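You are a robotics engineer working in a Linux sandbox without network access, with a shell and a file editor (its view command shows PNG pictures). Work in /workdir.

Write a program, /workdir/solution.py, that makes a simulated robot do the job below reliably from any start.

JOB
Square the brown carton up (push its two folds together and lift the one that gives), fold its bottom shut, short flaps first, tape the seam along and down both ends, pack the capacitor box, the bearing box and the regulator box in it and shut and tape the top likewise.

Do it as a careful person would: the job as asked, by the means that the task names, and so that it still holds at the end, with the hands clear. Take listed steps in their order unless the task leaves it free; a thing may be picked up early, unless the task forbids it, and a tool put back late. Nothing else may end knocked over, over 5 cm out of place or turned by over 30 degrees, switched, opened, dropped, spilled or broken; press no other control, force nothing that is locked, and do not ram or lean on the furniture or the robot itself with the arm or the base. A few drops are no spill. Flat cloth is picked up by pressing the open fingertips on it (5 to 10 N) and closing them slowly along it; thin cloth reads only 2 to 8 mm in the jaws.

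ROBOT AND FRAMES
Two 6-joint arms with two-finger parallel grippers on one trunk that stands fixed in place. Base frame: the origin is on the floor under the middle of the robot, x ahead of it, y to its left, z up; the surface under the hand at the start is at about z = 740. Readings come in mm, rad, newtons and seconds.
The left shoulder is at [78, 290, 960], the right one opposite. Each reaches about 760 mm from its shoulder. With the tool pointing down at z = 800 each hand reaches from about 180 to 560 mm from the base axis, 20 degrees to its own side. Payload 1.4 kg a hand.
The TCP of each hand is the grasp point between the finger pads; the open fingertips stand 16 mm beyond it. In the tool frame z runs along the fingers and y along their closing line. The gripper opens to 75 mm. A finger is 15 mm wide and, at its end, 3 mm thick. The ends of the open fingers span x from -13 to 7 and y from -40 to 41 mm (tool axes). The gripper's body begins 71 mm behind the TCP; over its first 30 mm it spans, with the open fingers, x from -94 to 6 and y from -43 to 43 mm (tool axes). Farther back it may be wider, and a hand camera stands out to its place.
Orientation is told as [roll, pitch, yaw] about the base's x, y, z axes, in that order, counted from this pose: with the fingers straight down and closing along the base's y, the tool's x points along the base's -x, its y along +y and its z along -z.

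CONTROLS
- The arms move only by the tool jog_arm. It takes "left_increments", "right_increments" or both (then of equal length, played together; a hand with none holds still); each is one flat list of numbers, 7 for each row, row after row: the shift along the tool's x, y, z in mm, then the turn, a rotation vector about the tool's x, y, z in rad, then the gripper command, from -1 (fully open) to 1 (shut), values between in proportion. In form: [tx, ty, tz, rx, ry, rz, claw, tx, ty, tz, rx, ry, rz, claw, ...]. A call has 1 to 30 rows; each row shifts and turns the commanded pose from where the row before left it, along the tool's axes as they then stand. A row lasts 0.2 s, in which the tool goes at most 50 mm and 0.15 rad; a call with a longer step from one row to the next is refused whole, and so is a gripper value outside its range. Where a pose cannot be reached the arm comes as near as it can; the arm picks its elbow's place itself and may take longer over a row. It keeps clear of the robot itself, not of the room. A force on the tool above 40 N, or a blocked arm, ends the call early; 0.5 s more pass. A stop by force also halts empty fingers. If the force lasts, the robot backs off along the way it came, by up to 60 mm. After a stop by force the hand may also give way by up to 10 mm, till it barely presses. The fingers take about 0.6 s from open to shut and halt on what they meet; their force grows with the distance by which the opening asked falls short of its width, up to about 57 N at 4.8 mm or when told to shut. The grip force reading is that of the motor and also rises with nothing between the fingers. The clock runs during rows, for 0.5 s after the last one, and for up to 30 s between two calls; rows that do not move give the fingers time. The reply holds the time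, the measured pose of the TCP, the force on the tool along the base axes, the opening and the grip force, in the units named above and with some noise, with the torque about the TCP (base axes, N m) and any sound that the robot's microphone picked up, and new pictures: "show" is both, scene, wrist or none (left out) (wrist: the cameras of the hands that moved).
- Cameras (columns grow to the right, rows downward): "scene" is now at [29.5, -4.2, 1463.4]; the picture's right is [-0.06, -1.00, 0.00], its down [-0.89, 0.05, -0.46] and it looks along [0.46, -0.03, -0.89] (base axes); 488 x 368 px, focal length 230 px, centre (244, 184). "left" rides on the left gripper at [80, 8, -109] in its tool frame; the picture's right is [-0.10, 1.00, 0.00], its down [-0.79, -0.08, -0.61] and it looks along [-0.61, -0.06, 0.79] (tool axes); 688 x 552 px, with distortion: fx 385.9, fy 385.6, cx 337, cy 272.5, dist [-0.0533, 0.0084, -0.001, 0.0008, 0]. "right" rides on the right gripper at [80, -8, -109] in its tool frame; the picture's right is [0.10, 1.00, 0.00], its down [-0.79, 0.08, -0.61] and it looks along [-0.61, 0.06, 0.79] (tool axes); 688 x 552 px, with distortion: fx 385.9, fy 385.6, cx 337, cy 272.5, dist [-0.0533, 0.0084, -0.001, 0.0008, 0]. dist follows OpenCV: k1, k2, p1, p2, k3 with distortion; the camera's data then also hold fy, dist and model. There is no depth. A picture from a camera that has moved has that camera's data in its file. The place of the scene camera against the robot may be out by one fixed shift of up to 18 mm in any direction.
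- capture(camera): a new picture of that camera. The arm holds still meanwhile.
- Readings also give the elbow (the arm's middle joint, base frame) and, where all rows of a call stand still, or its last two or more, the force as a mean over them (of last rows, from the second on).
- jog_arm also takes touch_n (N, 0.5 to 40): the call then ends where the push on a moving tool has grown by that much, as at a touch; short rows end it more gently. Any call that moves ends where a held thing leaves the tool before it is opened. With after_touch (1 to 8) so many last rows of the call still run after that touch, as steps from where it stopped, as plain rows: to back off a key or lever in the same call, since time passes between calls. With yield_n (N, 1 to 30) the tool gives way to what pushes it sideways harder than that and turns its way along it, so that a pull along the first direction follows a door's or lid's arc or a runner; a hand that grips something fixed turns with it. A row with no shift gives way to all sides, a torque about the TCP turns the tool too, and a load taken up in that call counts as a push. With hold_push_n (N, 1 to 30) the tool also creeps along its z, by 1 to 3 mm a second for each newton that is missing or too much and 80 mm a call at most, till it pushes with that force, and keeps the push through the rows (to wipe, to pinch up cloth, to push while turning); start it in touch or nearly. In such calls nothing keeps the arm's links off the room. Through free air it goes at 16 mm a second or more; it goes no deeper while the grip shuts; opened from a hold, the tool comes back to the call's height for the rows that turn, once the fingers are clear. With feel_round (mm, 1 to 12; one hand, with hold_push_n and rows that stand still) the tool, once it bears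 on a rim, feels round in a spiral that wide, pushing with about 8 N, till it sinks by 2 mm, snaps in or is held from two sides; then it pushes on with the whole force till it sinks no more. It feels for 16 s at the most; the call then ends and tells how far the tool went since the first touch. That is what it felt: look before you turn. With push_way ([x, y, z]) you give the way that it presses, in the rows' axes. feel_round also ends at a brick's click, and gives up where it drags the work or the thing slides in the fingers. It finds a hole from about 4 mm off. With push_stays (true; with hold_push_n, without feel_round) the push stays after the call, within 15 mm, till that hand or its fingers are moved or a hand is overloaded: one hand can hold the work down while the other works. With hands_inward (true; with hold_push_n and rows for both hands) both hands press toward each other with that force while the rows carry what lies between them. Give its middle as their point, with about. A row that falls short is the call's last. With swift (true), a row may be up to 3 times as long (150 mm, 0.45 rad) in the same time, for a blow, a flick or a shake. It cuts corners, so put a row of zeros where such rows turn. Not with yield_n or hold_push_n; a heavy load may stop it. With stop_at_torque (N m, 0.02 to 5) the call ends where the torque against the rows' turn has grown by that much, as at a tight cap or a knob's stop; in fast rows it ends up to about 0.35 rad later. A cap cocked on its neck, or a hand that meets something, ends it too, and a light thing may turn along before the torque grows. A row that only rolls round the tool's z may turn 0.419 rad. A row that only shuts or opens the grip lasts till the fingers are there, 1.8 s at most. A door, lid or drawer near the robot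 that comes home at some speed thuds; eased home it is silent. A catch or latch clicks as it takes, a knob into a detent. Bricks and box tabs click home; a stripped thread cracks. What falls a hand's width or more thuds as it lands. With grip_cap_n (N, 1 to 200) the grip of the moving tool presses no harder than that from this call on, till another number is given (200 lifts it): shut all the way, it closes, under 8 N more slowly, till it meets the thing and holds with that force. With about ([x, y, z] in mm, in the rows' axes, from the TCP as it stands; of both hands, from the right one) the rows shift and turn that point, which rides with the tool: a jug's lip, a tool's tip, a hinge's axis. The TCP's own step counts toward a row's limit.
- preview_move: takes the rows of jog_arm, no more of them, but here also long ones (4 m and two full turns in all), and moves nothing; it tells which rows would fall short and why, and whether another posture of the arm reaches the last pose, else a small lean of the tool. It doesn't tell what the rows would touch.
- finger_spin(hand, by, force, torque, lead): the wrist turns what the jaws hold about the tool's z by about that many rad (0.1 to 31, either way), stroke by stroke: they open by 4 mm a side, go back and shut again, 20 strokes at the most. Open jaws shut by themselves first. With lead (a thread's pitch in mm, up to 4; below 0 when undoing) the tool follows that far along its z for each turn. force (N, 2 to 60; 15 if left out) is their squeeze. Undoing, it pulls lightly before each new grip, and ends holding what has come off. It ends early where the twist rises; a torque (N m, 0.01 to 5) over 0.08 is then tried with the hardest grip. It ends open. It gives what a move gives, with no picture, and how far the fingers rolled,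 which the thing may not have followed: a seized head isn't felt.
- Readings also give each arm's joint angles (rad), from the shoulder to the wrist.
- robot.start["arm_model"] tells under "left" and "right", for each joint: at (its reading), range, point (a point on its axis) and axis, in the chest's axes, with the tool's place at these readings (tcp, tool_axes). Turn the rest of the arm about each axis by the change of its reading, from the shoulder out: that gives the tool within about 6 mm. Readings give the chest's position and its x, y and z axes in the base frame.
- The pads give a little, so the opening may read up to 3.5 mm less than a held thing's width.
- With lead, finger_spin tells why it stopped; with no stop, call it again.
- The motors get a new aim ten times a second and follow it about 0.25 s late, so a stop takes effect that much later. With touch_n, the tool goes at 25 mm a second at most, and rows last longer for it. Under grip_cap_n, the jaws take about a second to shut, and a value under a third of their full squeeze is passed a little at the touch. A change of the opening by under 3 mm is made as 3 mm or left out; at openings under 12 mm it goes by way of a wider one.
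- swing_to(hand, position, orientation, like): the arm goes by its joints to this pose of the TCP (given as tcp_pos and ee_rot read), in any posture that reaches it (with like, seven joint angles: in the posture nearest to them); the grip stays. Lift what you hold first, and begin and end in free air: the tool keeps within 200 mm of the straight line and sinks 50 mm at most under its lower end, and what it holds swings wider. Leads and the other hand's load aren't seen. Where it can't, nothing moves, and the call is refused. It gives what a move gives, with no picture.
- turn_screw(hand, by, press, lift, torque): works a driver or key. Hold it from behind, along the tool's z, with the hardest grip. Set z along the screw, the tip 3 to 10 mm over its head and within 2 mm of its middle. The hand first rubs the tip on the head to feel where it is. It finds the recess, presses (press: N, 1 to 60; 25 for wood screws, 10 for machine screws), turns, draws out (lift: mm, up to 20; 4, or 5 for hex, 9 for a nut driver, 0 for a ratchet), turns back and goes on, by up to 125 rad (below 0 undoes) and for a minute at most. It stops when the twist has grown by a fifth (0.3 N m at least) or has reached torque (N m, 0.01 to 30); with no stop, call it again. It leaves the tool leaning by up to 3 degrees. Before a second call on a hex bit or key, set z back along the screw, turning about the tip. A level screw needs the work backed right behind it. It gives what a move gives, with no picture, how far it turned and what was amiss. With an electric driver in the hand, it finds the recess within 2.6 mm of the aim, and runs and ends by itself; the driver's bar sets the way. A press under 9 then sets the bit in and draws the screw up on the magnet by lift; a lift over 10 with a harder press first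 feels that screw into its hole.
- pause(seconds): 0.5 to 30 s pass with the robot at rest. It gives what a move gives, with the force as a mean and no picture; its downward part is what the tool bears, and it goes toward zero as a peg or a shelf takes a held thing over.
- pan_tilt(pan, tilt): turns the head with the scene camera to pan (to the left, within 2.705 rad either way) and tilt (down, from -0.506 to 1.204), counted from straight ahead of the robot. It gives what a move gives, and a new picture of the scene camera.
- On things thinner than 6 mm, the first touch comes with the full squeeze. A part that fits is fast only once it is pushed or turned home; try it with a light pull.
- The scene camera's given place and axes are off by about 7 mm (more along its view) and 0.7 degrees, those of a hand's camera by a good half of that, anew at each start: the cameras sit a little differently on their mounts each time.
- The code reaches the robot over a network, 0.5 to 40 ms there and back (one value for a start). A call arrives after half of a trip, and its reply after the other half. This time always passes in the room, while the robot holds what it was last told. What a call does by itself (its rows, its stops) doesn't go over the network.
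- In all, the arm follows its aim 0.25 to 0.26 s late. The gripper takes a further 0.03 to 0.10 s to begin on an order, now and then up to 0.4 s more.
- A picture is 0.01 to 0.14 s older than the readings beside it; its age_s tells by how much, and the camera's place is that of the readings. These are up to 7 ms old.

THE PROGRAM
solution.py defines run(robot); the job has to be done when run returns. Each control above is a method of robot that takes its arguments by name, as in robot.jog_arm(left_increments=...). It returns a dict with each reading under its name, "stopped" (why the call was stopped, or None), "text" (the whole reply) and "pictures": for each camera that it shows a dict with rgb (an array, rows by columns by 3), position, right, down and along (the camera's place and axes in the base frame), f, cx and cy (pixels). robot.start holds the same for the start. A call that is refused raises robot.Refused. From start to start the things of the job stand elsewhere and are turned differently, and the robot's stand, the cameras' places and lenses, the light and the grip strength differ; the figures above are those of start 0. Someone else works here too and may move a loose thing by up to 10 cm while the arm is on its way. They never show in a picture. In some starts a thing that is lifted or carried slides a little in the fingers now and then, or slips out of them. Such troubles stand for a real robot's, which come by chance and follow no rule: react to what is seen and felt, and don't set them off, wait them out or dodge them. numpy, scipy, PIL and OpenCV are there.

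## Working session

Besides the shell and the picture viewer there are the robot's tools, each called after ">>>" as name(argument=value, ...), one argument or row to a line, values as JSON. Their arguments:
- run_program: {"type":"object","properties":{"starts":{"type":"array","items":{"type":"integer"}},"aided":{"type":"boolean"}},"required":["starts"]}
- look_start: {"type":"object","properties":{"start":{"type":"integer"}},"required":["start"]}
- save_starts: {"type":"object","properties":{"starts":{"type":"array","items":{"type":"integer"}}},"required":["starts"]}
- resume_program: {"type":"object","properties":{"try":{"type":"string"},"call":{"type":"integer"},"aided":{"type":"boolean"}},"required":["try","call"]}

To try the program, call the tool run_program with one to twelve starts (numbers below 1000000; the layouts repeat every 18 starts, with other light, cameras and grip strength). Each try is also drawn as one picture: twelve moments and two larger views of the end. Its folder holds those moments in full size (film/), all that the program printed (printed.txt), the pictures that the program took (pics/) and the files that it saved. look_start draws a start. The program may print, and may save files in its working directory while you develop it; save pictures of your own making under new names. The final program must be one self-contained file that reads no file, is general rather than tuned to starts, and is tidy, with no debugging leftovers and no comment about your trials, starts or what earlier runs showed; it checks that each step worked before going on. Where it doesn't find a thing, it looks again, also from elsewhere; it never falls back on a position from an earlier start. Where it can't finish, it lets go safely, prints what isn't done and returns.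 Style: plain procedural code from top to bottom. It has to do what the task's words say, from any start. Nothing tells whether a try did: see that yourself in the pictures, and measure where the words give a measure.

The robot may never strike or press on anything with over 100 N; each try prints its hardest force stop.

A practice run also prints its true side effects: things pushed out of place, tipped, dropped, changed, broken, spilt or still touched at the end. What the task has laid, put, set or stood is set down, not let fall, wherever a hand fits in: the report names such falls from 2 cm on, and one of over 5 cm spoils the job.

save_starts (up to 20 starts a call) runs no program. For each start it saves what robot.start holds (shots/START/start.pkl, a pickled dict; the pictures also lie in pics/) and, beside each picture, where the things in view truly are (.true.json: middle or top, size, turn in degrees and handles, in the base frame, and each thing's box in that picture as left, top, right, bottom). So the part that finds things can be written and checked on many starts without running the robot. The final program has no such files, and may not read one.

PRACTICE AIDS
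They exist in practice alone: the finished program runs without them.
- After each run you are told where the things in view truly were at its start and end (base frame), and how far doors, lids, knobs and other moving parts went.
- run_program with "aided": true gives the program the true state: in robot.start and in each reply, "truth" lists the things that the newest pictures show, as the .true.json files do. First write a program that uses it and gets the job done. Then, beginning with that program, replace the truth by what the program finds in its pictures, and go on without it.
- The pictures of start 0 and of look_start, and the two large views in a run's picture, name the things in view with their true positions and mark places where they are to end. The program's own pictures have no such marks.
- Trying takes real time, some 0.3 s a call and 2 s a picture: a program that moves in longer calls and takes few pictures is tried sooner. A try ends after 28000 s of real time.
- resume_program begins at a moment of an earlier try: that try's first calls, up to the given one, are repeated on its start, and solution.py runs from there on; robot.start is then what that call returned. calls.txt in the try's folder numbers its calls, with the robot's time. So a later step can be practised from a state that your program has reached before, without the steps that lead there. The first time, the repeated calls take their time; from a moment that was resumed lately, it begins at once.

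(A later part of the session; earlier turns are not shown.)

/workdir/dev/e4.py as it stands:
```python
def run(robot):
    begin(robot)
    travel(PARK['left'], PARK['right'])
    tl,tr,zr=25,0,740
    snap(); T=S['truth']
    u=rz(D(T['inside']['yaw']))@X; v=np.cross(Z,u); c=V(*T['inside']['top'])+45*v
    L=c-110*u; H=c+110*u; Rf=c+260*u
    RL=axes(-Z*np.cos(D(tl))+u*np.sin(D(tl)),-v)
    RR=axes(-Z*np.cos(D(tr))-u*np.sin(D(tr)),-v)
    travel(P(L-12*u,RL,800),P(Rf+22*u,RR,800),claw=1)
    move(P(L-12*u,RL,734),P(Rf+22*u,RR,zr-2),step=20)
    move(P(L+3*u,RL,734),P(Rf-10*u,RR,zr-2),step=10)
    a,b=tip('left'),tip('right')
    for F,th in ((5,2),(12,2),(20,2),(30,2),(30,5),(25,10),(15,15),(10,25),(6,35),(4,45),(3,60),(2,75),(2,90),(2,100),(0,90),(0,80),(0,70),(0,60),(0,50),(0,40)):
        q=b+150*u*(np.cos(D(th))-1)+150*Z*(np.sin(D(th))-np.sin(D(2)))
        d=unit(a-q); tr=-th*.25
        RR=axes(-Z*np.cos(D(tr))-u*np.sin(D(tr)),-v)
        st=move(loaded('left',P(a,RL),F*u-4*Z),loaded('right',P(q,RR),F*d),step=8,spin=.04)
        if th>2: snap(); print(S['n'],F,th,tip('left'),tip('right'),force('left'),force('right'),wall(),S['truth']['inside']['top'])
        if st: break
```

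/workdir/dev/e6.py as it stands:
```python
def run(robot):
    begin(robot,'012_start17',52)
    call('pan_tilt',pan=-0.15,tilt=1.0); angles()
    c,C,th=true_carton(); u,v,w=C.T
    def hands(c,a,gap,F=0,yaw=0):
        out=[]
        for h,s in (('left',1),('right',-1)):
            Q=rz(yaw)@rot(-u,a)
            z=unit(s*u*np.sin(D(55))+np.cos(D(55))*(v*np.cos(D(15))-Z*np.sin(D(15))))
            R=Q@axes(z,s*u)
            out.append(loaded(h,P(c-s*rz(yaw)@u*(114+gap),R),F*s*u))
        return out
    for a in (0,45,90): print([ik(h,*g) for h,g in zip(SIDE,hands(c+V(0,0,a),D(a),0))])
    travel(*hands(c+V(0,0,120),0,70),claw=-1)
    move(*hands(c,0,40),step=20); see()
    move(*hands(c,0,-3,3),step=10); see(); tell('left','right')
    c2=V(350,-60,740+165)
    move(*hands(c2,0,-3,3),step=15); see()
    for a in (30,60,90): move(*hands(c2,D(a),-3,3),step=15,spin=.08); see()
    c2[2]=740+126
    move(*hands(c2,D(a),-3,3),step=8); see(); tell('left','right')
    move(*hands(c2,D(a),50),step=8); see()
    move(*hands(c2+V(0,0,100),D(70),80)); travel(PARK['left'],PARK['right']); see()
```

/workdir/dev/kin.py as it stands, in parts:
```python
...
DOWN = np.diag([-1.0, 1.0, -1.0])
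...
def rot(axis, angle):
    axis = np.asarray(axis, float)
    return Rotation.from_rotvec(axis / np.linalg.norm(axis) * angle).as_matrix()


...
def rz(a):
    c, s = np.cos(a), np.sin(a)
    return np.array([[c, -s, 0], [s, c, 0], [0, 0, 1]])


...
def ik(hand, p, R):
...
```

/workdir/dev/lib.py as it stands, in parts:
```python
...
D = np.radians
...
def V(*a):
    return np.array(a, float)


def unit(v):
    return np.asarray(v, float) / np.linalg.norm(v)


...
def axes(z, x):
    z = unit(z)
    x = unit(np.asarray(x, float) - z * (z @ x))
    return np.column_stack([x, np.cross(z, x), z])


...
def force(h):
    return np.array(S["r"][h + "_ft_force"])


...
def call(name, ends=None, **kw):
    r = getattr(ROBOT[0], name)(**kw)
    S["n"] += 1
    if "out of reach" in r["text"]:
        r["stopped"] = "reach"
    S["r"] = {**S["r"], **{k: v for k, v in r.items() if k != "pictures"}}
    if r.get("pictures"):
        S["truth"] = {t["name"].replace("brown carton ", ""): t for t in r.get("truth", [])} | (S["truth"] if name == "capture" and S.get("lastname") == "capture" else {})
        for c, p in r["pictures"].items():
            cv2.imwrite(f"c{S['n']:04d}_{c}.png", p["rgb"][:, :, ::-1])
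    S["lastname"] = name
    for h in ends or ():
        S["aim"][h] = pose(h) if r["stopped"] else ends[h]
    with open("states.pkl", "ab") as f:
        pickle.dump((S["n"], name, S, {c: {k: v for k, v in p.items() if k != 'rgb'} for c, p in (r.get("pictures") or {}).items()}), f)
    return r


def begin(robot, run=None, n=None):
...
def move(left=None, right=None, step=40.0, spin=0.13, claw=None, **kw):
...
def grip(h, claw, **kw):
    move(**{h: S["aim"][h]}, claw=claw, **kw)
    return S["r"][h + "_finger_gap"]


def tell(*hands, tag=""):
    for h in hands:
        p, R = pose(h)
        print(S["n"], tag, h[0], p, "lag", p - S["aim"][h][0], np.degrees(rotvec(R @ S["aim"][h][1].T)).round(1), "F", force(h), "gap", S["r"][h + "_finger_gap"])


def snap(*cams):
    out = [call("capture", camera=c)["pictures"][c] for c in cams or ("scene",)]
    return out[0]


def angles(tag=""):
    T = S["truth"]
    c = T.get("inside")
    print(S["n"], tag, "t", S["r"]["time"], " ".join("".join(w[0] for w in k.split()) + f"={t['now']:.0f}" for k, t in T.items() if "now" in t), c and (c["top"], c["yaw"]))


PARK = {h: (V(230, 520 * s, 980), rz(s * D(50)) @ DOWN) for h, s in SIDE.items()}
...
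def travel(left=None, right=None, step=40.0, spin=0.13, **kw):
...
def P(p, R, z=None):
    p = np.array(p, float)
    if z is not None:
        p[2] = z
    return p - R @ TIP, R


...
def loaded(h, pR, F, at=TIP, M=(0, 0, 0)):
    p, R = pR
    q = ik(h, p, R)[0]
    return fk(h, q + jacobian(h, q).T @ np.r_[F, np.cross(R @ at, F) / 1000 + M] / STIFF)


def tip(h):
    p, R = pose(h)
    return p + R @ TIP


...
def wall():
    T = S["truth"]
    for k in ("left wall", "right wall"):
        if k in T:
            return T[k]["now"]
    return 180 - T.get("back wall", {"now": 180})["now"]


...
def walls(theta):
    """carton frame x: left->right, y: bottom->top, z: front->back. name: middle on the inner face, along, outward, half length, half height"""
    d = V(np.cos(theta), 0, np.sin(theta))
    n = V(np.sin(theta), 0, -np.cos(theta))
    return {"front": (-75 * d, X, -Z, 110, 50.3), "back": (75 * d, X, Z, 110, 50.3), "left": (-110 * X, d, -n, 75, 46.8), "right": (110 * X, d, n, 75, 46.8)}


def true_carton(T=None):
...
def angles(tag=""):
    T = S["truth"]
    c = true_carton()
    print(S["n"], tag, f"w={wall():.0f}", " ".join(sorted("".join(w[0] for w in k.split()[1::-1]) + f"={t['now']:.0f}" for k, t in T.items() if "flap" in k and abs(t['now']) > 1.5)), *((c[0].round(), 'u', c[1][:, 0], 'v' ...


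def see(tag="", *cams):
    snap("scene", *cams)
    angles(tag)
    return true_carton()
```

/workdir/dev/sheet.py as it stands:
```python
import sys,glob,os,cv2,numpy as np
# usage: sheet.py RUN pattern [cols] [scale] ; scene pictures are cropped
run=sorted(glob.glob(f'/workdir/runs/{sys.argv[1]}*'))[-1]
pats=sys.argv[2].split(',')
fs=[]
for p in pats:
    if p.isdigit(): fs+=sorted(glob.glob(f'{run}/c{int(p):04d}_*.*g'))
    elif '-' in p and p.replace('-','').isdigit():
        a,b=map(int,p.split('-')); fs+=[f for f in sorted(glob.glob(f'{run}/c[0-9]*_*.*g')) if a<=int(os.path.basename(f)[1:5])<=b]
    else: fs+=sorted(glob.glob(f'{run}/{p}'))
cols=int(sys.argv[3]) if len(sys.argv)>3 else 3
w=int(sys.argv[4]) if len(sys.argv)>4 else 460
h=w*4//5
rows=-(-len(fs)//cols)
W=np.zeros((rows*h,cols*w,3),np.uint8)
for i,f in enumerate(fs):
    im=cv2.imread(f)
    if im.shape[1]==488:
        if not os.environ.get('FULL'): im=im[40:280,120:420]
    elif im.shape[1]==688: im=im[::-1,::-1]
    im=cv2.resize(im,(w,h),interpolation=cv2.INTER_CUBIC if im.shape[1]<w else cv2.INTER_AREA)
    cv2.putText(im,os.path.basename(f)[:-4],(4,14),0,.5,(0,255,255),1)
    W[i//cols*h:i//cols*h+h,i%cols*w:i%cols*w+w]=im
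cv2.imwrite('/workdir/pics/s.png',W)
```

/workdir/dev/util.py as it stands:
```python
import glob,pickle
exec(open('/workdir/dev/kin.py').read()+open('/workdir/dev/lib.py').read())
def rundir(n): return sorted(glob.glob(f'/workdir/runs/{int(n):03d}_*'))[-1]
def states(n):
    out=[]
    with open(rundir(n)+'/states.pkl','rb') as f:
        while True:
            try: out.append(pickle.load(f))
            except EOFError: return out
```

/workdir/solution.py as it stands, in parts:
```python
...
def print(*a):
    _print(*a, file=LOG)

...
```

```bash
cd /workdir/dev; cat ../runs/013*/log.txt; python3 sheet.py 013 53-90 4 300
```

```text
53  w=68  [295. -39. 814.] u [-0.07 -1.   -0.  ] v [ 1.   -0.07 -0.  ]
[(array([ 0.24,  1.2 ,  2.79, -2.21,  0.78,  1.63]), np.float64(-0.6713086427845527)), (array([-0.15,  1.39,  2.9 , -2.43,  0.53,  1.53]), np.float64(-0.8935857026168119))]
[(array([ 0.22,  0.28,  2.75, -0.58,  0.7 ,  1.77]), np.float64(0.28511326594430764)), (array([-0.14,  0.16,  2.86, -0.31,  0.58,  1.46]), np.float64(0.19598690654581086))]
[(array([0.19, 0.29, 2.25, 0.68, 0.59, 1.79]), np.float64(0.27281380478227457)), (array([-0.12,  0.23,  2.36,  0.88,  0.63,  1.48]), np.float64(0.5774149862577551))]
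Traceback (most recent call last):
  File "solution.py", line 276, in run
    f(robot)
    ~^^^^^^^
  File "solution.py", line 354, in run
    move(*hands(c,0,40),step=20); see()
    ~~~~^^^^^^^^^^^^^^^^^^^^^^^^
  File "solution.py", line 179, in move
    raise RuntimeError(f"reach {h} {m[0]} {ik(h, *m)}")
RuntimeError: reach left [297.4  128.14 816.5 ] (array([ 0.04,  1.19,  2.81, -2.14,  0.58,  1.55]), np.float64(-0.6085143482210078))
```

View /workdir/pics/s.png

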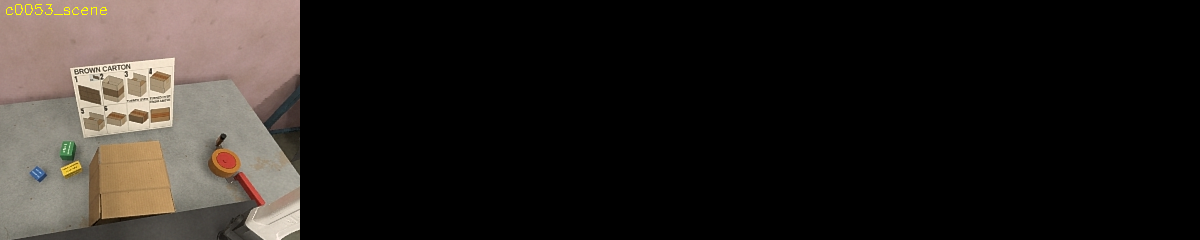

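```bash
cd /workdir/dev; cat > dry.py <<'E'
"""reach check of solution.py against an ideal arm; the truth stays as it was"""
import os,pickle,sys,numpy as np,json
os.makedirs('/tmp/dry',exist_ok=True); os.chdir('/tmp/dry')
g={}; exec(compile(open('/workdir/solution.py').read(),'/workdir/solution.py','exec'),g)
S=g['S']
def call(name,ends=None,**kw):
    S['n']+=1
    for h in ends or ():
        S['aim'][h]=ends[h]; S['r'][h+'_tcp_pos']=ends[h][0]
        S['r'][h+'_ee_rot']=g['Rotation'].from_matrix(ends[h][1]@g['DOWN']).as_euler('xyz')
        S['r'][h+'_joint angles']=np.insert(g['ik'](h,*ends[h])[0],2,0)
    return {'stopped':None,'text':'time: 0','pictures':start['pictures']}
g['call']=call
g['print']=lambda *a: print(*a) if len(sys.argv)>1 or 'Error' in str(a[0]) else None
start=pickle.load(open('/workdir/shots/17/start.pkl','rb')); start['truth']=json.load(open('/workdir/shots/17/pics/000_scene.true.json'))['things']
class R: pass
R.start=start
g['run'](R); print('dry end',S['n'])
E
echo 'python3 dry.py' >> mk
sed -i 's/D(15)/D(42)/g; /for a in (0,45,90)/d' e6.py; ./mk e6.py
```

```text
Traceback (most recent call last):
  File "/workdir/solution.py", line 276, in run
    f(robot)
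    ~^^^^^^^
  File "/workdir/solution.py", line 361, in run
    move(*hands(c2+V(0,0,100),D(70),80)); travel(PARK['left'],PARK['right']); see()
    ~~~~^^^^^^^^^^^^^^^^^^^^^^^^^^^^^^^^
  File "/workdir/solution.py", line 179, in move
    raise RuntimeError(f"reach {h} {m[0]} {ik(h, *m)}")
RuntimeError: reach right [ 339.42 -266.88  974.12] (array([-0.42,  0.48,  1.79,  1.62,  0.8 ,  1.11]), np.float64(-0.08078828812867433))

dry end 70
```

```bash
cd /workdir/dev; sed -i 's/D(70),80/D(45),80/' e6.py; ./mk e6.py
```

```text
dry end 73
```

>>> resume_program(
  try="012_start17",
  call=52,
  aided=true,
)

```text
start 17: the program ran to its end; ended at 85 s after 2 calls; force stops 0; side effects: none; picture: runs/014_start17/film.png
truly, at the start (base frame, mm): brown carton middle [290.0, -25.0, 742.0], turned -90.0 degrees; capacitor box middle [392.0, 158.0, 758.0], turned -68.0 degrees; brown carton inside top [245.0, -25.0, 818.0], turned -90.0 degrees; bearing box middle [414.0, 297.0, 754.0], turned 44.0 degrees; regulator box middle [501.0, 176.0, 762.0], turned 169.0 degrees; brown carton left wall middle [290.0, 10.0, 748.0], turned to 2.0 degrees (shut 90.0, open 0.0); brown carton front bottom flap middle [201.0, -25.0, 742.0], turned to 0.0 degrees (shut 90.0, open 0.0); brown carton left bottom flap middle [205.0, 10.0, 748.0], turned to 0.0 degrees (shut 90.0, open 0.0); brown carton back wall middle [290.0, -175.0, 751.0], turned to 178.0 degrees (shut 90.0, open 0.0); brown carton back bottom flap middle [201.0, -175.0, 751.0], turned to 0.0 degrees (shut 90.0, open 0.0); brown carton left top flap middle [375.0, 10.0, 748.0], turned to 0.0 degrees (shut 90.0, open 0.0); brown carton front top flap middle [379.0, -25.0, 742.0],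 turned to 0.0 degrees (shut 90.0, open 0.0); brown carton back top flap middle [379.0, -175.0, 751.0], turned to 0.0 degrees (shut 90.0, open 0.0); carton leaflet middle [669.0, -100.0, 873.0], turned -90.0 degrees; red tape gun middle [304.0, -466.0, 769.0], turned 10.0 degrees
truly, at the end (base frame, mm): brown carton middle [297.0, -11.0, 742.0], turned -94.0 degrees; capacitor box middle [411.0, 161.0, 758.0], turned -70.0 degrees; bearing box middle [414.0, 297.0, 754.0], turned 44.0 degrees; regulator box middle [501.0, 176.0, 762.0], turned 169.0 degrees; brown carton right wall middle [287.0, -151.0, 813.0], turned to 68.3 degrees (shut 90.0, open 0.0); brown carton right bottom flap middle [203.0, -145.0, 813.0], turned to 0.0 degrees (shut 90.0, open 0.0); brown carton right top flap middle [372.0, -156.0, 813.0], turned to 0.0 degrees (shut 90.0, open 0.0); brown carton back wall middle [293.0, -67.0, 885.0], turned to 111.7 degrees (shut 90.0, open 0.0); brown carton back bottom flap middle [204.0, -61.0, 885.0], turned to 0.4 degrees (shut 90.0, open 0.0); brown carton back top flap middle [382.0, -73.0, 885.0], turned to 0.0 degrees (shut 90.0, open 0.0); brown carton left wall middle [302.0, 72.0, 814.0], turned to 68.3 degrees (shut 90.0, open 0.0); brown carton left bottom flap middle [217.0, 78.0, 814.0], turned to 0.0 degrees (shut 90.0, open 0.0); brown carton left top flap middle [387.0, 67.0, 814.0], turned to 0.0 degrees (shut 90.0, open 0.0); red tape gun middle [304.0, -466.0, 769.0], turned 10.0 degrees; brown carton front bottom flap middle [208.0, -6.0, 742.0], turned to 0.3 degrees (shut 90.0, open 0.0); brown carton front top flap middle [385.0, -17.0, 742.0], turned to 0.1 degrees (shut 90.0, open 0.0)
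truly, parts that move: brown carton left wall turns from 90 (shut) to 0 (open) degrees: 2 at the start, 2 to 68.3 on the way, 68.3 at the end; brown carton front bottom flap turns from 90 (shut) to 0 (open) degrees: 0 at the start, 0 to 0.3 on the way, 0.3 at the end; brown carton left bottom flap turns from 90 (shut) to 0 (open) degrees: 0 at the start, 0 to 0 on the way, 0 at the end; brown carton back wall turns from 90 (shut) to 0 (open) degrees: 178 at the start, 111.7 to 178 on the way, 111.7 at the end; brown carton back bottom flap turns from 90 (shut) to 0 (open) degrees: 0 at the start, 0 to 0.4 on the way, 0.4 at the end; brown carton left top flap turns from 90 (shut) to 0 (open) degrees: 0 at the start, 0 to 0 on the way, 0 at the end; brown carton front top flap turns from 90 (shut) to 0 (open) degrees: 0 at the start, 0 to 0.1 on the way, 0.1 at the end; brown carton back top flap turns from 90 (shut) to 0 (open) degrees: 0 at the start, 0 to 0 on the way, 0 at the end
```

```bash
cd /workdir/dev; cat ../runs/014*/log.txt; python3 sheet.py 014 54-90 4 300
```

```text
53  w=0  [293. -46. 854.] u [-0.05 -0.93 -0.37] v [ 1.   -0.05 -0.  ]
Traceback (most recent call last):
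  File "solution.py", line 276, in run
    f(robot)
    ~^^^^^^^
  File "solution.py", line 353, in run
    move(*hands(c,0,40),step=20); see()
    ~~~~^^^^^^^^^^^^^^^^^^^^^^^^
  File "solution.py", line 179, in move
    raise RuntimeError(f"reach {h} {m[0]} {ik(h, *m)}")
RuntimeError: reach right [ 277.35 -202.1   798.74] (array([-0.38,  1.45,  2.74, -2.15,  0.21,  1.88]), np.float64(-0.6142345964699516))
Traceback (most recent call last):
  File "/workdir/dev/sheet.py", line 24, in <module>
    cv2.imwrite('/workdir/pics/s.png',W)
    ~~~~~~~~~~~^^^^^^^^^^^^^^^^^^^^^^^^^
cv2.error: OpenCV(4.12.0) /io/opencv/modules/imgcodecs/src/loadsave.cpp:1146: error: (-215:Assertion failed) !_img.empty() in function 'imwrite'
```

View /workdir/pics/s.png

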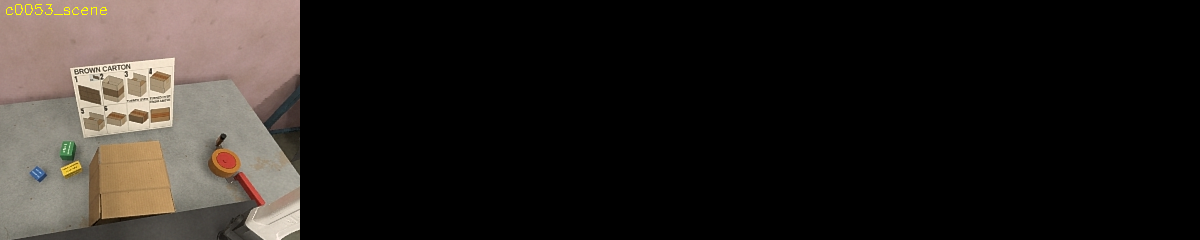

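```bash
cd /workdir/dev; python3 - <<'E'
from util import *
for r in (13,14):
    s=states(r)[0][2]; print(list(s['truth']))
    print(s['truth'].get('back top flap'))
E
cmp ../runs/013*/c0053_scene.png ../runs/014*/c0053_scene.png
```

```text
['brown carton', 'capacitor box', 'bearing box', 'regulator box', 'red tape gun', 'right wall', 'right bottom flap', 'right top flap']
None
['capacitor box', 'bearing box', 'regulator box', 'red tape gun', 'right bottom flap']
None
../runs/013_start17/c0053_scene.png ../runs/014_start17/c0053_scene.png differ: byte 44, line 3
```

```bash
cd /workdir/dev; python3 - <<'E'
from util import *
for n,name,s,_ in states(9)[18:26]:
    print(n,name,[t['now'] for t in s['r']['truth'] if t['name'].endswith('left wall')],len(s['r']['truth']))
E
```

```text
19 capture [32.5] 15
20 jog_arm [41.7] 15
21 capture [41.7] 15
22 jog_arm [58.2] 15
23 capture [58.2] 15
24 jog_arm [72.8] 15
25 capture [72.8] 16
26 jog_arm [88.6] 16
```

```bash
cd /workdir/dev; python3 - <<'E'
s=open('lib.py').read()
a=s.index('        S["truth"] = {t["name"].replace("brown carton ", ""): t for t in r.get("truth", [])} |'); b=s.index('\n',a)
s=s[:a]+s[b+1:]
s=s.replace('''    if r.get("pictures"):
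''','''    if "truth" in r:
        S["truth"] = {t["name"].replace("brown carton ", ""): t for t in r["truth"]}
        if any(k.endswith("wall") for k in S["truth"]):
            S["theta"] = D(wall())
    if r.get("pictures"):
''')
s=s.replace('''    snap("scene", *cams)
    angles(tag)''','''    snap(*cams)
    angles(tag)''')
open('lib.py','w').write(s)
E
sed -i "s/    call('pan_tilt',pan=-0.15,tilt=1.0); angles()/    S['theta']=D(68.3); call('pan_tilt',pan=-0.15,tilt=1.0); S['truth']=None; c,C,th=V(295,-39,814),rz(D(-94)),D(68.3)/; s/c,C,th=true_carton(); //" e6.py;  sed -i "s/S\['truth'\]=None; //" e6.py; ./mk e6.py
```

```text
dry end 73
```

>>> resume_program(
  try="012_start17",
  call=52,
  aided=true,
)

```text
start 17: the program ran to its end; ended at 105 s after 21 calls; force stops 0; side effects: none; picture: runs/015_start17/film.png
truly, at the start (base frame, mm): brown carton middle [290.0, -25.0, 742.0], turned -90.0 degrees; capacitor box middle [392.0, 158.0, 758.0], turned -68.0 degrees; brown carton inside top [245.0, -25.0, 818.0], turned -90.0 degrees; bearing box middle [414.0, 297.0, 754.0], turned 44.0 degrees; regulator box middle [501.0, 176.0, 762.0], turned 169.0 degrees; brown carton left wall middle [290.0, 10.0, 748.0], turned to 2.0 degrees (shut 90.0, open 0.0); brown carton front bottom flap middle [201.0, -25.0, 742.0], turned to 0.0 degrees (shut 90.0, open 0.0); brown carton left bottom flap middle [205.0, 10.0, 748.0], turned to 0.0 degrees (shut 90.0, open 0.0); brown carton back wall middle [290.0, -175.0, 751.0], turned to 178.0 degrees (shut 90.0, open 0.0); brown carton back bottom flap middle [201.0, -175.0, 751.0], turned to 0.0 degrees (shut 90.0, open 0.0); brown carton left top flap middle [375.0, 10.0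, 748.0], turned to 0.0 degrees (shut 90.0, open 0.0); brown carton front top flap middle [379.0, -25.0, 742.0], turned to 0.0 degrees (shut 90.0, open 0.0); brown carton back top flap middle [379.0, -175.0, 751.0], turned to 0.0 degrees (shut 90.0, open 0.0); carton leaflet middle [669.0, -100.0, 873.0], turned -90.0 degrees; red tape gun middle [304.0, -466.0, 769.0], turned 10.0 degrees
truly, at the end (base frame, mm): capacitor box middle [410.0, 177.0, 758.0], turned -77.0 degrees; brown carton inside top [270.0, 33.0, 818.0], turned -93.0 degrees; bearing box middle [414.0, 297.0, 754.0], turned 44.0 degrees; regulator box middle [501.0, 176.0, 762.0], turned 169.0 degrees; red tape gun middle [304.0, -466.0, 769.0], turned 10.0 degrees; brown carton right bottom flap middle [221.0, -126.0, 799.0], turned to 0.6 degrees (shut 90.0, open 0.0); brown carton left bottom flap middle [233.0, 96.0, 801.0], turned to 0.0 degrees (shut 90.0, open 0.0)
truly, parts that move: brown carton left wall turns from 90 (shut) to 0 (open) degrees: 2 at the start, 2 to 79.2 on the way, 48.6 at the end; brown carton front bottom flap turns from 90 (shut) to 0 (open) degrees: 0 at the start, 0 to 0.6 on the way, 0.6 at the end; brown carton left bottom flap turns from 90 (shut) to 0 (open) degrees: 0 at the start, 0 to 0 on the way, 0 at the end; brown carton back wall turns from 90 (shut) to 0 (open) degrees: 178 at the start, 100.8 to 178 on the way, 131.4 at the end; brown carton back bottom flap turns from 90 (shut) to 0 (open) degrees: 0 at the start, 0 to 0.4 on the way, 0.4 at the end; brown carton left top flap turns from 90 (shut) to 0 (open) degrees: 0 at the start, 0 to 1 on the way, 1 at the end; brown carton front top flap turns from 90 (shut) to 0 (open) degrees: 0 at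 the start, 0 to 0 on the way, 0 at the end; brown carton back top flap turns from 90 (shut) to 0 (open) degrees: 0 at the start, 0 to 6.5 on the way, 1.6 at the end
```

```bash
cd /workdir/dev; cat ../runs/015*/log.txt; python3 sheet.py 015 54-90 4 300
```

```text
56  w=68  [295. -39. 813.] u [-0.07 -1.    0.  ] v [ 1.   -0.07 -0.  ]
58  w=79  [308. -38. 829.] u [ 0.01 -1.    0.09] v [ 1.    0.01 -0.  ]
58  l [294.8  84.1 822.1] lag [ 1.75  2.33 -0.78] [0.4 0.2 0.7] F [1.1 4.  2.9] gap 74.9
58  r [ 280.7 -162.8  822.3] lag [ 4.92 -3.61 -0.05] [-1.  -0.4 -0.9] F [ 0.9 -3.4  1.5] gap 74.9
60  w=68  [344. -39. 830.] u [ 0.08 -0.99  0.12] v [ 1.    0.08 -0.01]
62  w=68  [322. -38. 813.] u [-0.08 -1.   -0.  ] v [ 1.   -0.08 -0.  ]
64  w=68  [322. -38. 813.] u [-0.08 -1.   -0.  ] v [ 1.   -0.08 -0.  ]
66  w=67  [322. -39. 813.] u [-0.09 -1.   -0.  ] v [ 1.   -0.09 -0.  ]
68  w=66 tb=6 [327. -40. 815.] u [-0.08 -1.    0.  ] v [ 0.99 -0.08 -0.07]
68  l [366.8  57.7 881.7] lag [ 2.39 -0.62  5.91] [ 0.1 -0.5 -0.2] F [0.6 1.5 0.9] gap 74.9
68  r [ 361.8 -182.7  914.9] lag [13.5  -2.5  39.72] [ 5.1 -1.6 -4.5] F [-3.2 -5.9 14.7] gap 74.2
70  w=49 tb=2 [312. -19. 800.] u [-0.05 -1.    0.  ] v [ 1.   -0.05  0.  ]
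73  w=0  [312. -20. 800.] u [-0.05 -1.    0.  ] v [ 1.   -0.05  0.01]
```

View /workdir/pics/s.png

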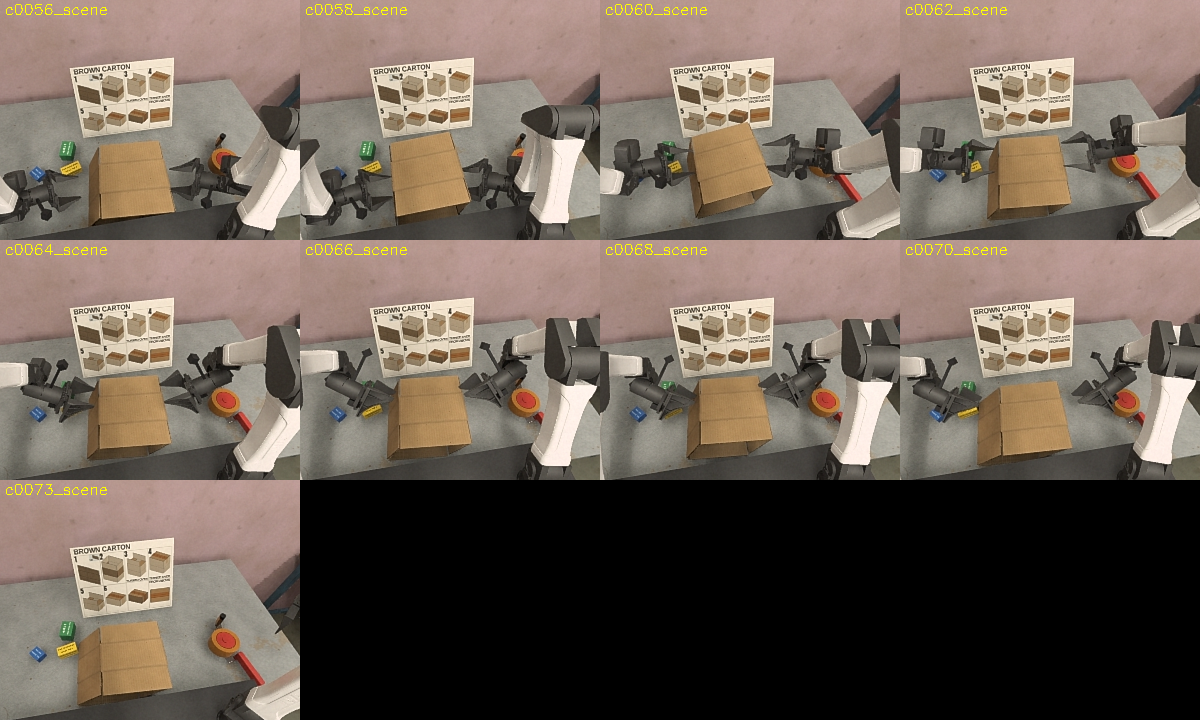

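```bash
cd /workdir
cd dev; cat > steps.py <<'E'


def lean(u, t):
    return axes(-Z * np.cos(D(t)) + u * np.sin(D(t)), np.cross(u, Z))


def square(goal=V(430, -60, 740)):
    travel((V(330, 200, 900), DOWN), (V(380, -250, 900), DOWN), claw=1)
    T = S['truth']
    u = rz(D(T['inside']['yaw'])) @ X; c = V(*T['inside']['top']) + 45 * np.cross(Z, u)
    L = c - 110 * u; Rf = c + 260 * u
    travel(P(L - 15 * u, lean(u, 20), 810), P(Rf + 15 * u, lean(u, 0), 810))
    move(P(L - 15 * u, lean(u, 20), 734), P(Rf + 15 * u, lean(u, 0), 736), step=20)
    move(P(L + 3 * u, lean(u, 20), 734), P(Rf - 12 * u, lean(u, 0), 738), step=10)
    ws = []
    for t in np.linspace(0, 1, 6):
        ut = unit(u * (1 - t) - Y * t); ct = c * (1 - t) + goal * t
        ws.append((loaded('left', P(ct - 110 * ut, lean(ut, 20), 738), 6 * ut), loaded('right', P(ct + 260 * ut, lean(ut, 0), 740), -6 * ut)))
    move([w[0] for w in ws], [w[1] for w in ws], step=15)
    u = -Y
    a, b = tip('left'), tip('right')
    angles('slid'); print(a, b)
    for F, th, tl in ((10, 2, 25), (20, 2, 25), (30, 2, 25), (30, 5, 25), (25, 10, 25), (15, 15, 25), (10, 25, 25), (6, 35, 30), (4, 45, 40), (3, 60, 50), (2, 75, 62), (3, 90, 62), (3, 105, 62), (3, 120, 62), (3, 132, 62), (0, 110, 62), (0, 90, 62), (0, 70, 55), (0, 50, 40)):
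        q = b + 150 * u * (np.cos(D(th)) - 1) + 150 * Z * (np.sin(D(th)) - np.sin(D(2)))
        st = move(loaded('left', P(a, lean(u, tl)), F * u - 4 * Z), loaded('right', P(q, lean(u, -min(th * .25, 15))), F * unit(a - q)), step=10, spin=.06)
        if th in (10, 90, 120, 132): print(F, th, tip('left'), tip('right'), force('left'), force('right'), wall())
    move(P(a - 40 * u + 60 * Z, lean(u, 30)), P(q + 40 * u + 100 * Z, lean(u, 0)))
    return see('squared')


def stand(goal=V(380, -60, 740)):
    c, C, th = true_carton()
    u, v, w = C.T
    m = walls(th)['back'][0] + V(0, -100, 1.75)
    g = c + C @ m
    R = axes(v * np.cos(D(15)) - Z * np.sin(D(15)), u)
    travel(PARK['left'], (g - 70 * v + 60 * Z, R), claw=-1)
    move(right=[(g - 60 * v + 15 * Z, R), (g, R)], step=20); tell('right')
    grip('right', 1); see('pinched'); snap('right')
    G = goal + 127 * Z + rot(-u, D(90)) @ C @ m
    for t in (.33, .66, 1):
        move(right=(g + (G - g) * t + 25 * Z * np.sin(t * 2.2) + 30 * Z * np.sin(t * np.pi), rot(-u, D(78) * t) @ R), step=20, spin=.08); angles()
    move(right=(G, S['aim']['right'][1]), step=8); see(); tell('right')
    grip('right', -1); move(right=(G + V(-30, 0, 80), rot(-u, D(60)) @ R)); return see('stood')
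E
cat > e7.py <<'E'
def run(robot):
    begin(robot)
    call('pan_tilt',pan=-0.15,tilt=1.0)
    square(); stand()
E
./mk steps.py e7.py
```

```text
dry end 40
```

>>> run_program(
  starts=[13],
  aided=true,
)

```text
start 13: the program ran to its end; ended at 3 s after 2 calls; force stops 0; side effects: none; picture: runs/016_start13/film.png
truly, at the start (base frame, mm): brown carton middle [468.0, -87.0, 742.0], turned -102.0 degrees; capacitor box middle [257.0, 167.0, 758.0], turned -68.0 degrees; brown carton inside top [425.0, -78.0, 818.0], turned -102.0 degrees; bearing box middle [605.0, 115.0, 754.0], turned -73.0 degrees; regulator box middle [409.0, 190.0, 762.0], turned 120.0 degrees; brown carton front bottom flap middle [381.0, -69.0, 742.0], turned to 0.0 degrees (shut 90.0, open 0.0); brown carton back bottom flap middle [350.0, -215.0, 751.0], turned to 0.0 degrees (shut 90.0, open 0.0); brown carton left bottom flap middle [392.0, -35.0, 748.0], turned to 0.0 degrees (shut 90.0, open 0.0); brown carton back wall middle [437.0, -234.0, 751.0], turned to 178.0 degrees (shut 90.0, open 0.0); brown carton left wall middle [475.0, -53.0, 748.0], turned to 2.0 degrees (shut 90.0, open 0.0); brown carton front top flap middle [555.0, -106.0, 742.0], turned to 0.0 degrees (shut 90.0, open 0.0); brown carton back top flap middle [524.0, -252.0, 751.0], turned to 0.0 degrees (shut 90.0, open 0.0); brown carton left top flap middle [559.0, -70.0, 748.0], turned to 0.0 degrees (shut 90.0, open 0.0)
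truly, at the end (base frame, mm): brown carton middle [468.0, -87.0, 742.0], turned -102.0 degrees; capacitor box middle [257.0, 167.0, 758.0], turned -68.0 degrees; brown carton inside top [425.0, -78.0, 818.0], turned -102.0 degrees; bearing box middle [605.0, 115.0, 754.0], turned -73.0 degrees; regulator box middle [409.0, 190.0, 762.0], turned 120.0 degrees; brown carton back bottom flap middle [350.0, -215.0, 751.0], turned to 0.0 degrees (shut 90.0, open 0.0); brown carton back wall middle [437.0, -234.0, 751.0], turned to 178.0 degrees (shut 90.0, open 0.0); brown carton back top flap middle [524.0, -252.0, 751.0], turned to 0.0 degrees (shut 90.0, open 0.0); brown carton front bottom flap middle [381.0, -69.0, 742.0], turned to 0.0 degrees (shut 90.0, open 0.0); brown carton left bottom flap middle [392.0, -35.0, 748.0], turned to 0.0 degrees (shut 90.0, open 0.0); brown carton left wall middle [475.0, -53.0, 748.0], turned to 2.0 degrees (shut 90.0, open 0.0); brown carton front top flap middle [555.0, -106.0, 742.0], turned to 0.0 degrees (shut 90.0, open 0.0); brown carton left top flap middle [559.0, -70.0, 748.0], turned to 0.0 degrees (shut 90.0, open 0.0); red tape gun middle [404.0, -566.0, 769.0], turned 10.0 degrees; carton leaflet middle [769.0, -200.0, 873.0], turned -90.0 degrees
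truly, parts that move: brown carton front bottom flap turns from 90 (shut) to 0 (open) degrees: 0 at the start, 0 to 0 on the way, 0 at the end; brown carton back bottom flap turns from 90 (shut) to 0 (open) degrees: 0 at the start, 0 to 0 on the way, 0 at the end; brown carton left bottom flap turns from 90 (shut) to 0 (open) degrees: 0 at the start, 0 to 0 on the way, 0 at the end; brown carton back wall turns from 90 (shut) to 0 (open) degrees: 178 at the start, 178 to 178 on the way, 178 at the end; brown carton left wall turns from 90 (shut) to 0 (open) degrees: 2 at the start, 2 to 2 on the way, 2 at the end; brown carton front top flap turns from 90 (shut) to 0 (open) degrees: 0 at the start, 0 to 0 on the way, 0 at the end; brown carton back top flap turns from 90 (shut) to 0 (open) degrees: 0 at the start, 0 to 0 on the way, 0 at the end; brown carton left top flap turns from 90 (shut) to 0 (open) degrees: 0 at the start, 0 to 0 on the way, 0 at the end
```

```bash
cd /workdir/dev; cat ../runs/016*/log.txt; python3 sheet.py 016 1-90 3 360
```

```text
Traceback (most recent call last):
  File "solution.py", line 279, in run
    f(robot)
    ~^^^^^^^
  File "solution.py", line 390, in run
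    square(); stand()
    ~~~~~~^^
  File "solution.py", line 354, in square
    travel(P(L - 15 * u, lean(u, 20), 810), P(Rf + 15 * u, lean(u, 0), 810))
    ~~~~~~^^^^^^^^^^^^^^^^^^^^^^^^^^^^^^^^^^^^^^^^^^^^^^^^^^^^^^^^^^^^^^^^^^
  File "solution.py", line 230, in travel
    w = [S["aim"][h]] + joint_path(h, S["aim"][h], g, 12)
                        ~~~~~~~~~~^^^^^^^^^^^^^^^^^^^^^^^
  File "solution.py", line 222, in joint_path
    raise RuntimeError(f"reach {h} {b[0]} {qb} {m}")
RuntimeError: reach left [496.14  40.27 825.04] [0.41 1.39 0.24 1.44 1.23 0.21] -0.02525030420742155
```

View /workdir/pics/s.png

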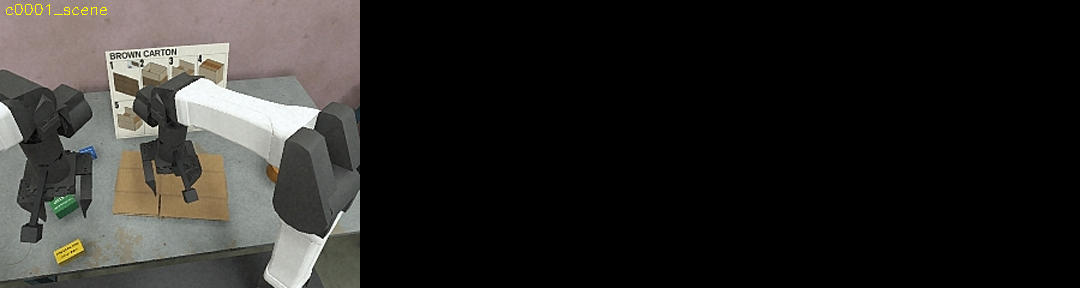

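```bash
cd /workdir && ls -la . dev runs
```

```text
.:
total 60
drwxr-xr-x  8 agent agent  4096 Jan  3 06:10 .
drwxr-xr-x 22 root  root   4096 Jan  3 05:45 ..
drwxr-xr-x  2 agent agent  4096 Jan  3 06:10 __pycache__
drwxr-xr-x  2 agent agent  4096 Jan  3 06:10 dev
-rw-r--r--  1 agent agent  1133 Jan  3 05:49 kin0.py
drwxr-xr-x  2 agent agent  4096 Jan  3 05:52 pics
drwxr-xr-x 17 agent agent  4096 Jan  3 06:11 runs
drwxr-xr-x 20 agent agent  4096 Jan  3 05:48 shots
-rw-r--r--  1 agent agent 14041 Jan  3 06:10 solution.py
drwxr-xr-x  3 agent agent  4096 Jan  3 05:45 start0
-rw-r--r--  1 agent agent   470 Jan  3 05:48 tab.py

dev:
total 76
drwxr-xr-x 2 agent agent 4096 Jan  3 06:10 .
drwxr-xr-x 8 agent agent 4096 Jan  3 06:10 ..
-rw-r--r-- 1 agent agent  959 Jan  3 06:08 dry.py
-rw-r--r-- 1 agent agent 1752 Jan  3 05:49 e1.py
-rw-r--r-- 1 agent agent 1091 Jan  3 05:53 e2.py
-rw-r--r-- 1 agent agent 1230 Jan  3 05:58 e3.py
-rw-r--r-- 1 agent agent 1095 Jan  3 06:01 e4.py
-rw-r--r-- 1 agent agent  855 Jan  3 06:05 e5.py
-rw-r--r-- 1 agent agent 1002 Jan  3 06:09 e6.py
-rw-r--r-- 1 agent agent   95 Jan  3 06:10 e7.py
-rw-r--r-- 1 agent agent 2347 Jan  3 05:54 kin.py
-rw-r--r-- 1 agent agent 9071 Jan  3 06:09 lib.py
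-rw-r--r-- 1 agent agent  641 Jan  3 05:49 lib0.py
-rwxr-xr-x 1 agent agent  149 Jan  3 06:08 mk
-rw-r--r-- 1 agent agent 1115 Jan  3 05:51 sheet.py
-rw-r--r-- 1 agent agent 2511 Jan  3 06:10 steps.py
-rw-r--r-- 1 agent agent  352 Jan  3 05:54 util.py

runs:
total 68
drwxr-xr-x 17 agent agent 4096 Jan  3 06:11 .
drwxr-xr-x  8 agent agent 4096 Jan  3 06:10 ..
drwxr-xr-x  3 agent agent 4096 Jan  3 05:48 002_start1
drwxr-xr-x  4 agent agent 4096 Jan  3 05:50 003_start0
drwxr-xr-x  4 agent agent 4096 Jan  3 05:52 004_start17
drwxr-xr-x  4 agent agent 4096 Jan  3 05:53 005_start17
drwxr-xr-x  4 agent agent 4096 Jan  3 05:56 006_start17
drwxr-xr-x  4 agent agent 4096 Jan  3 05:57 007_start17
drwxr-xr-x  4 agent agent 4096 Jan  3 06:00 008_start17
drwxr-xr-x  4 agent agent 4096 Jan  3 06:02 009_start17
drwxr-xr-x  4 agent agent 4096 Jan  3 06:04 010_start17
drwxr-xr-x  4 agent agent 4096 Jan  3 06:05 011_start17
drwxr-xr-x  4 agent agent 4096 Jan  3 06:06 012_start17
drwxr-xr-x  4 agent agent 4096 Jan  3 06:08 013_start17
drwxr-xr-x  4 agent agent 4096 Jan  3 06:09 014_start17
drwxr-xr-x  4 agent agent 4096 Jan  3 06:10 015_start17
drwxr-xr-x  4 agent agent 4096 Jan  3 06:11 016_start13
```

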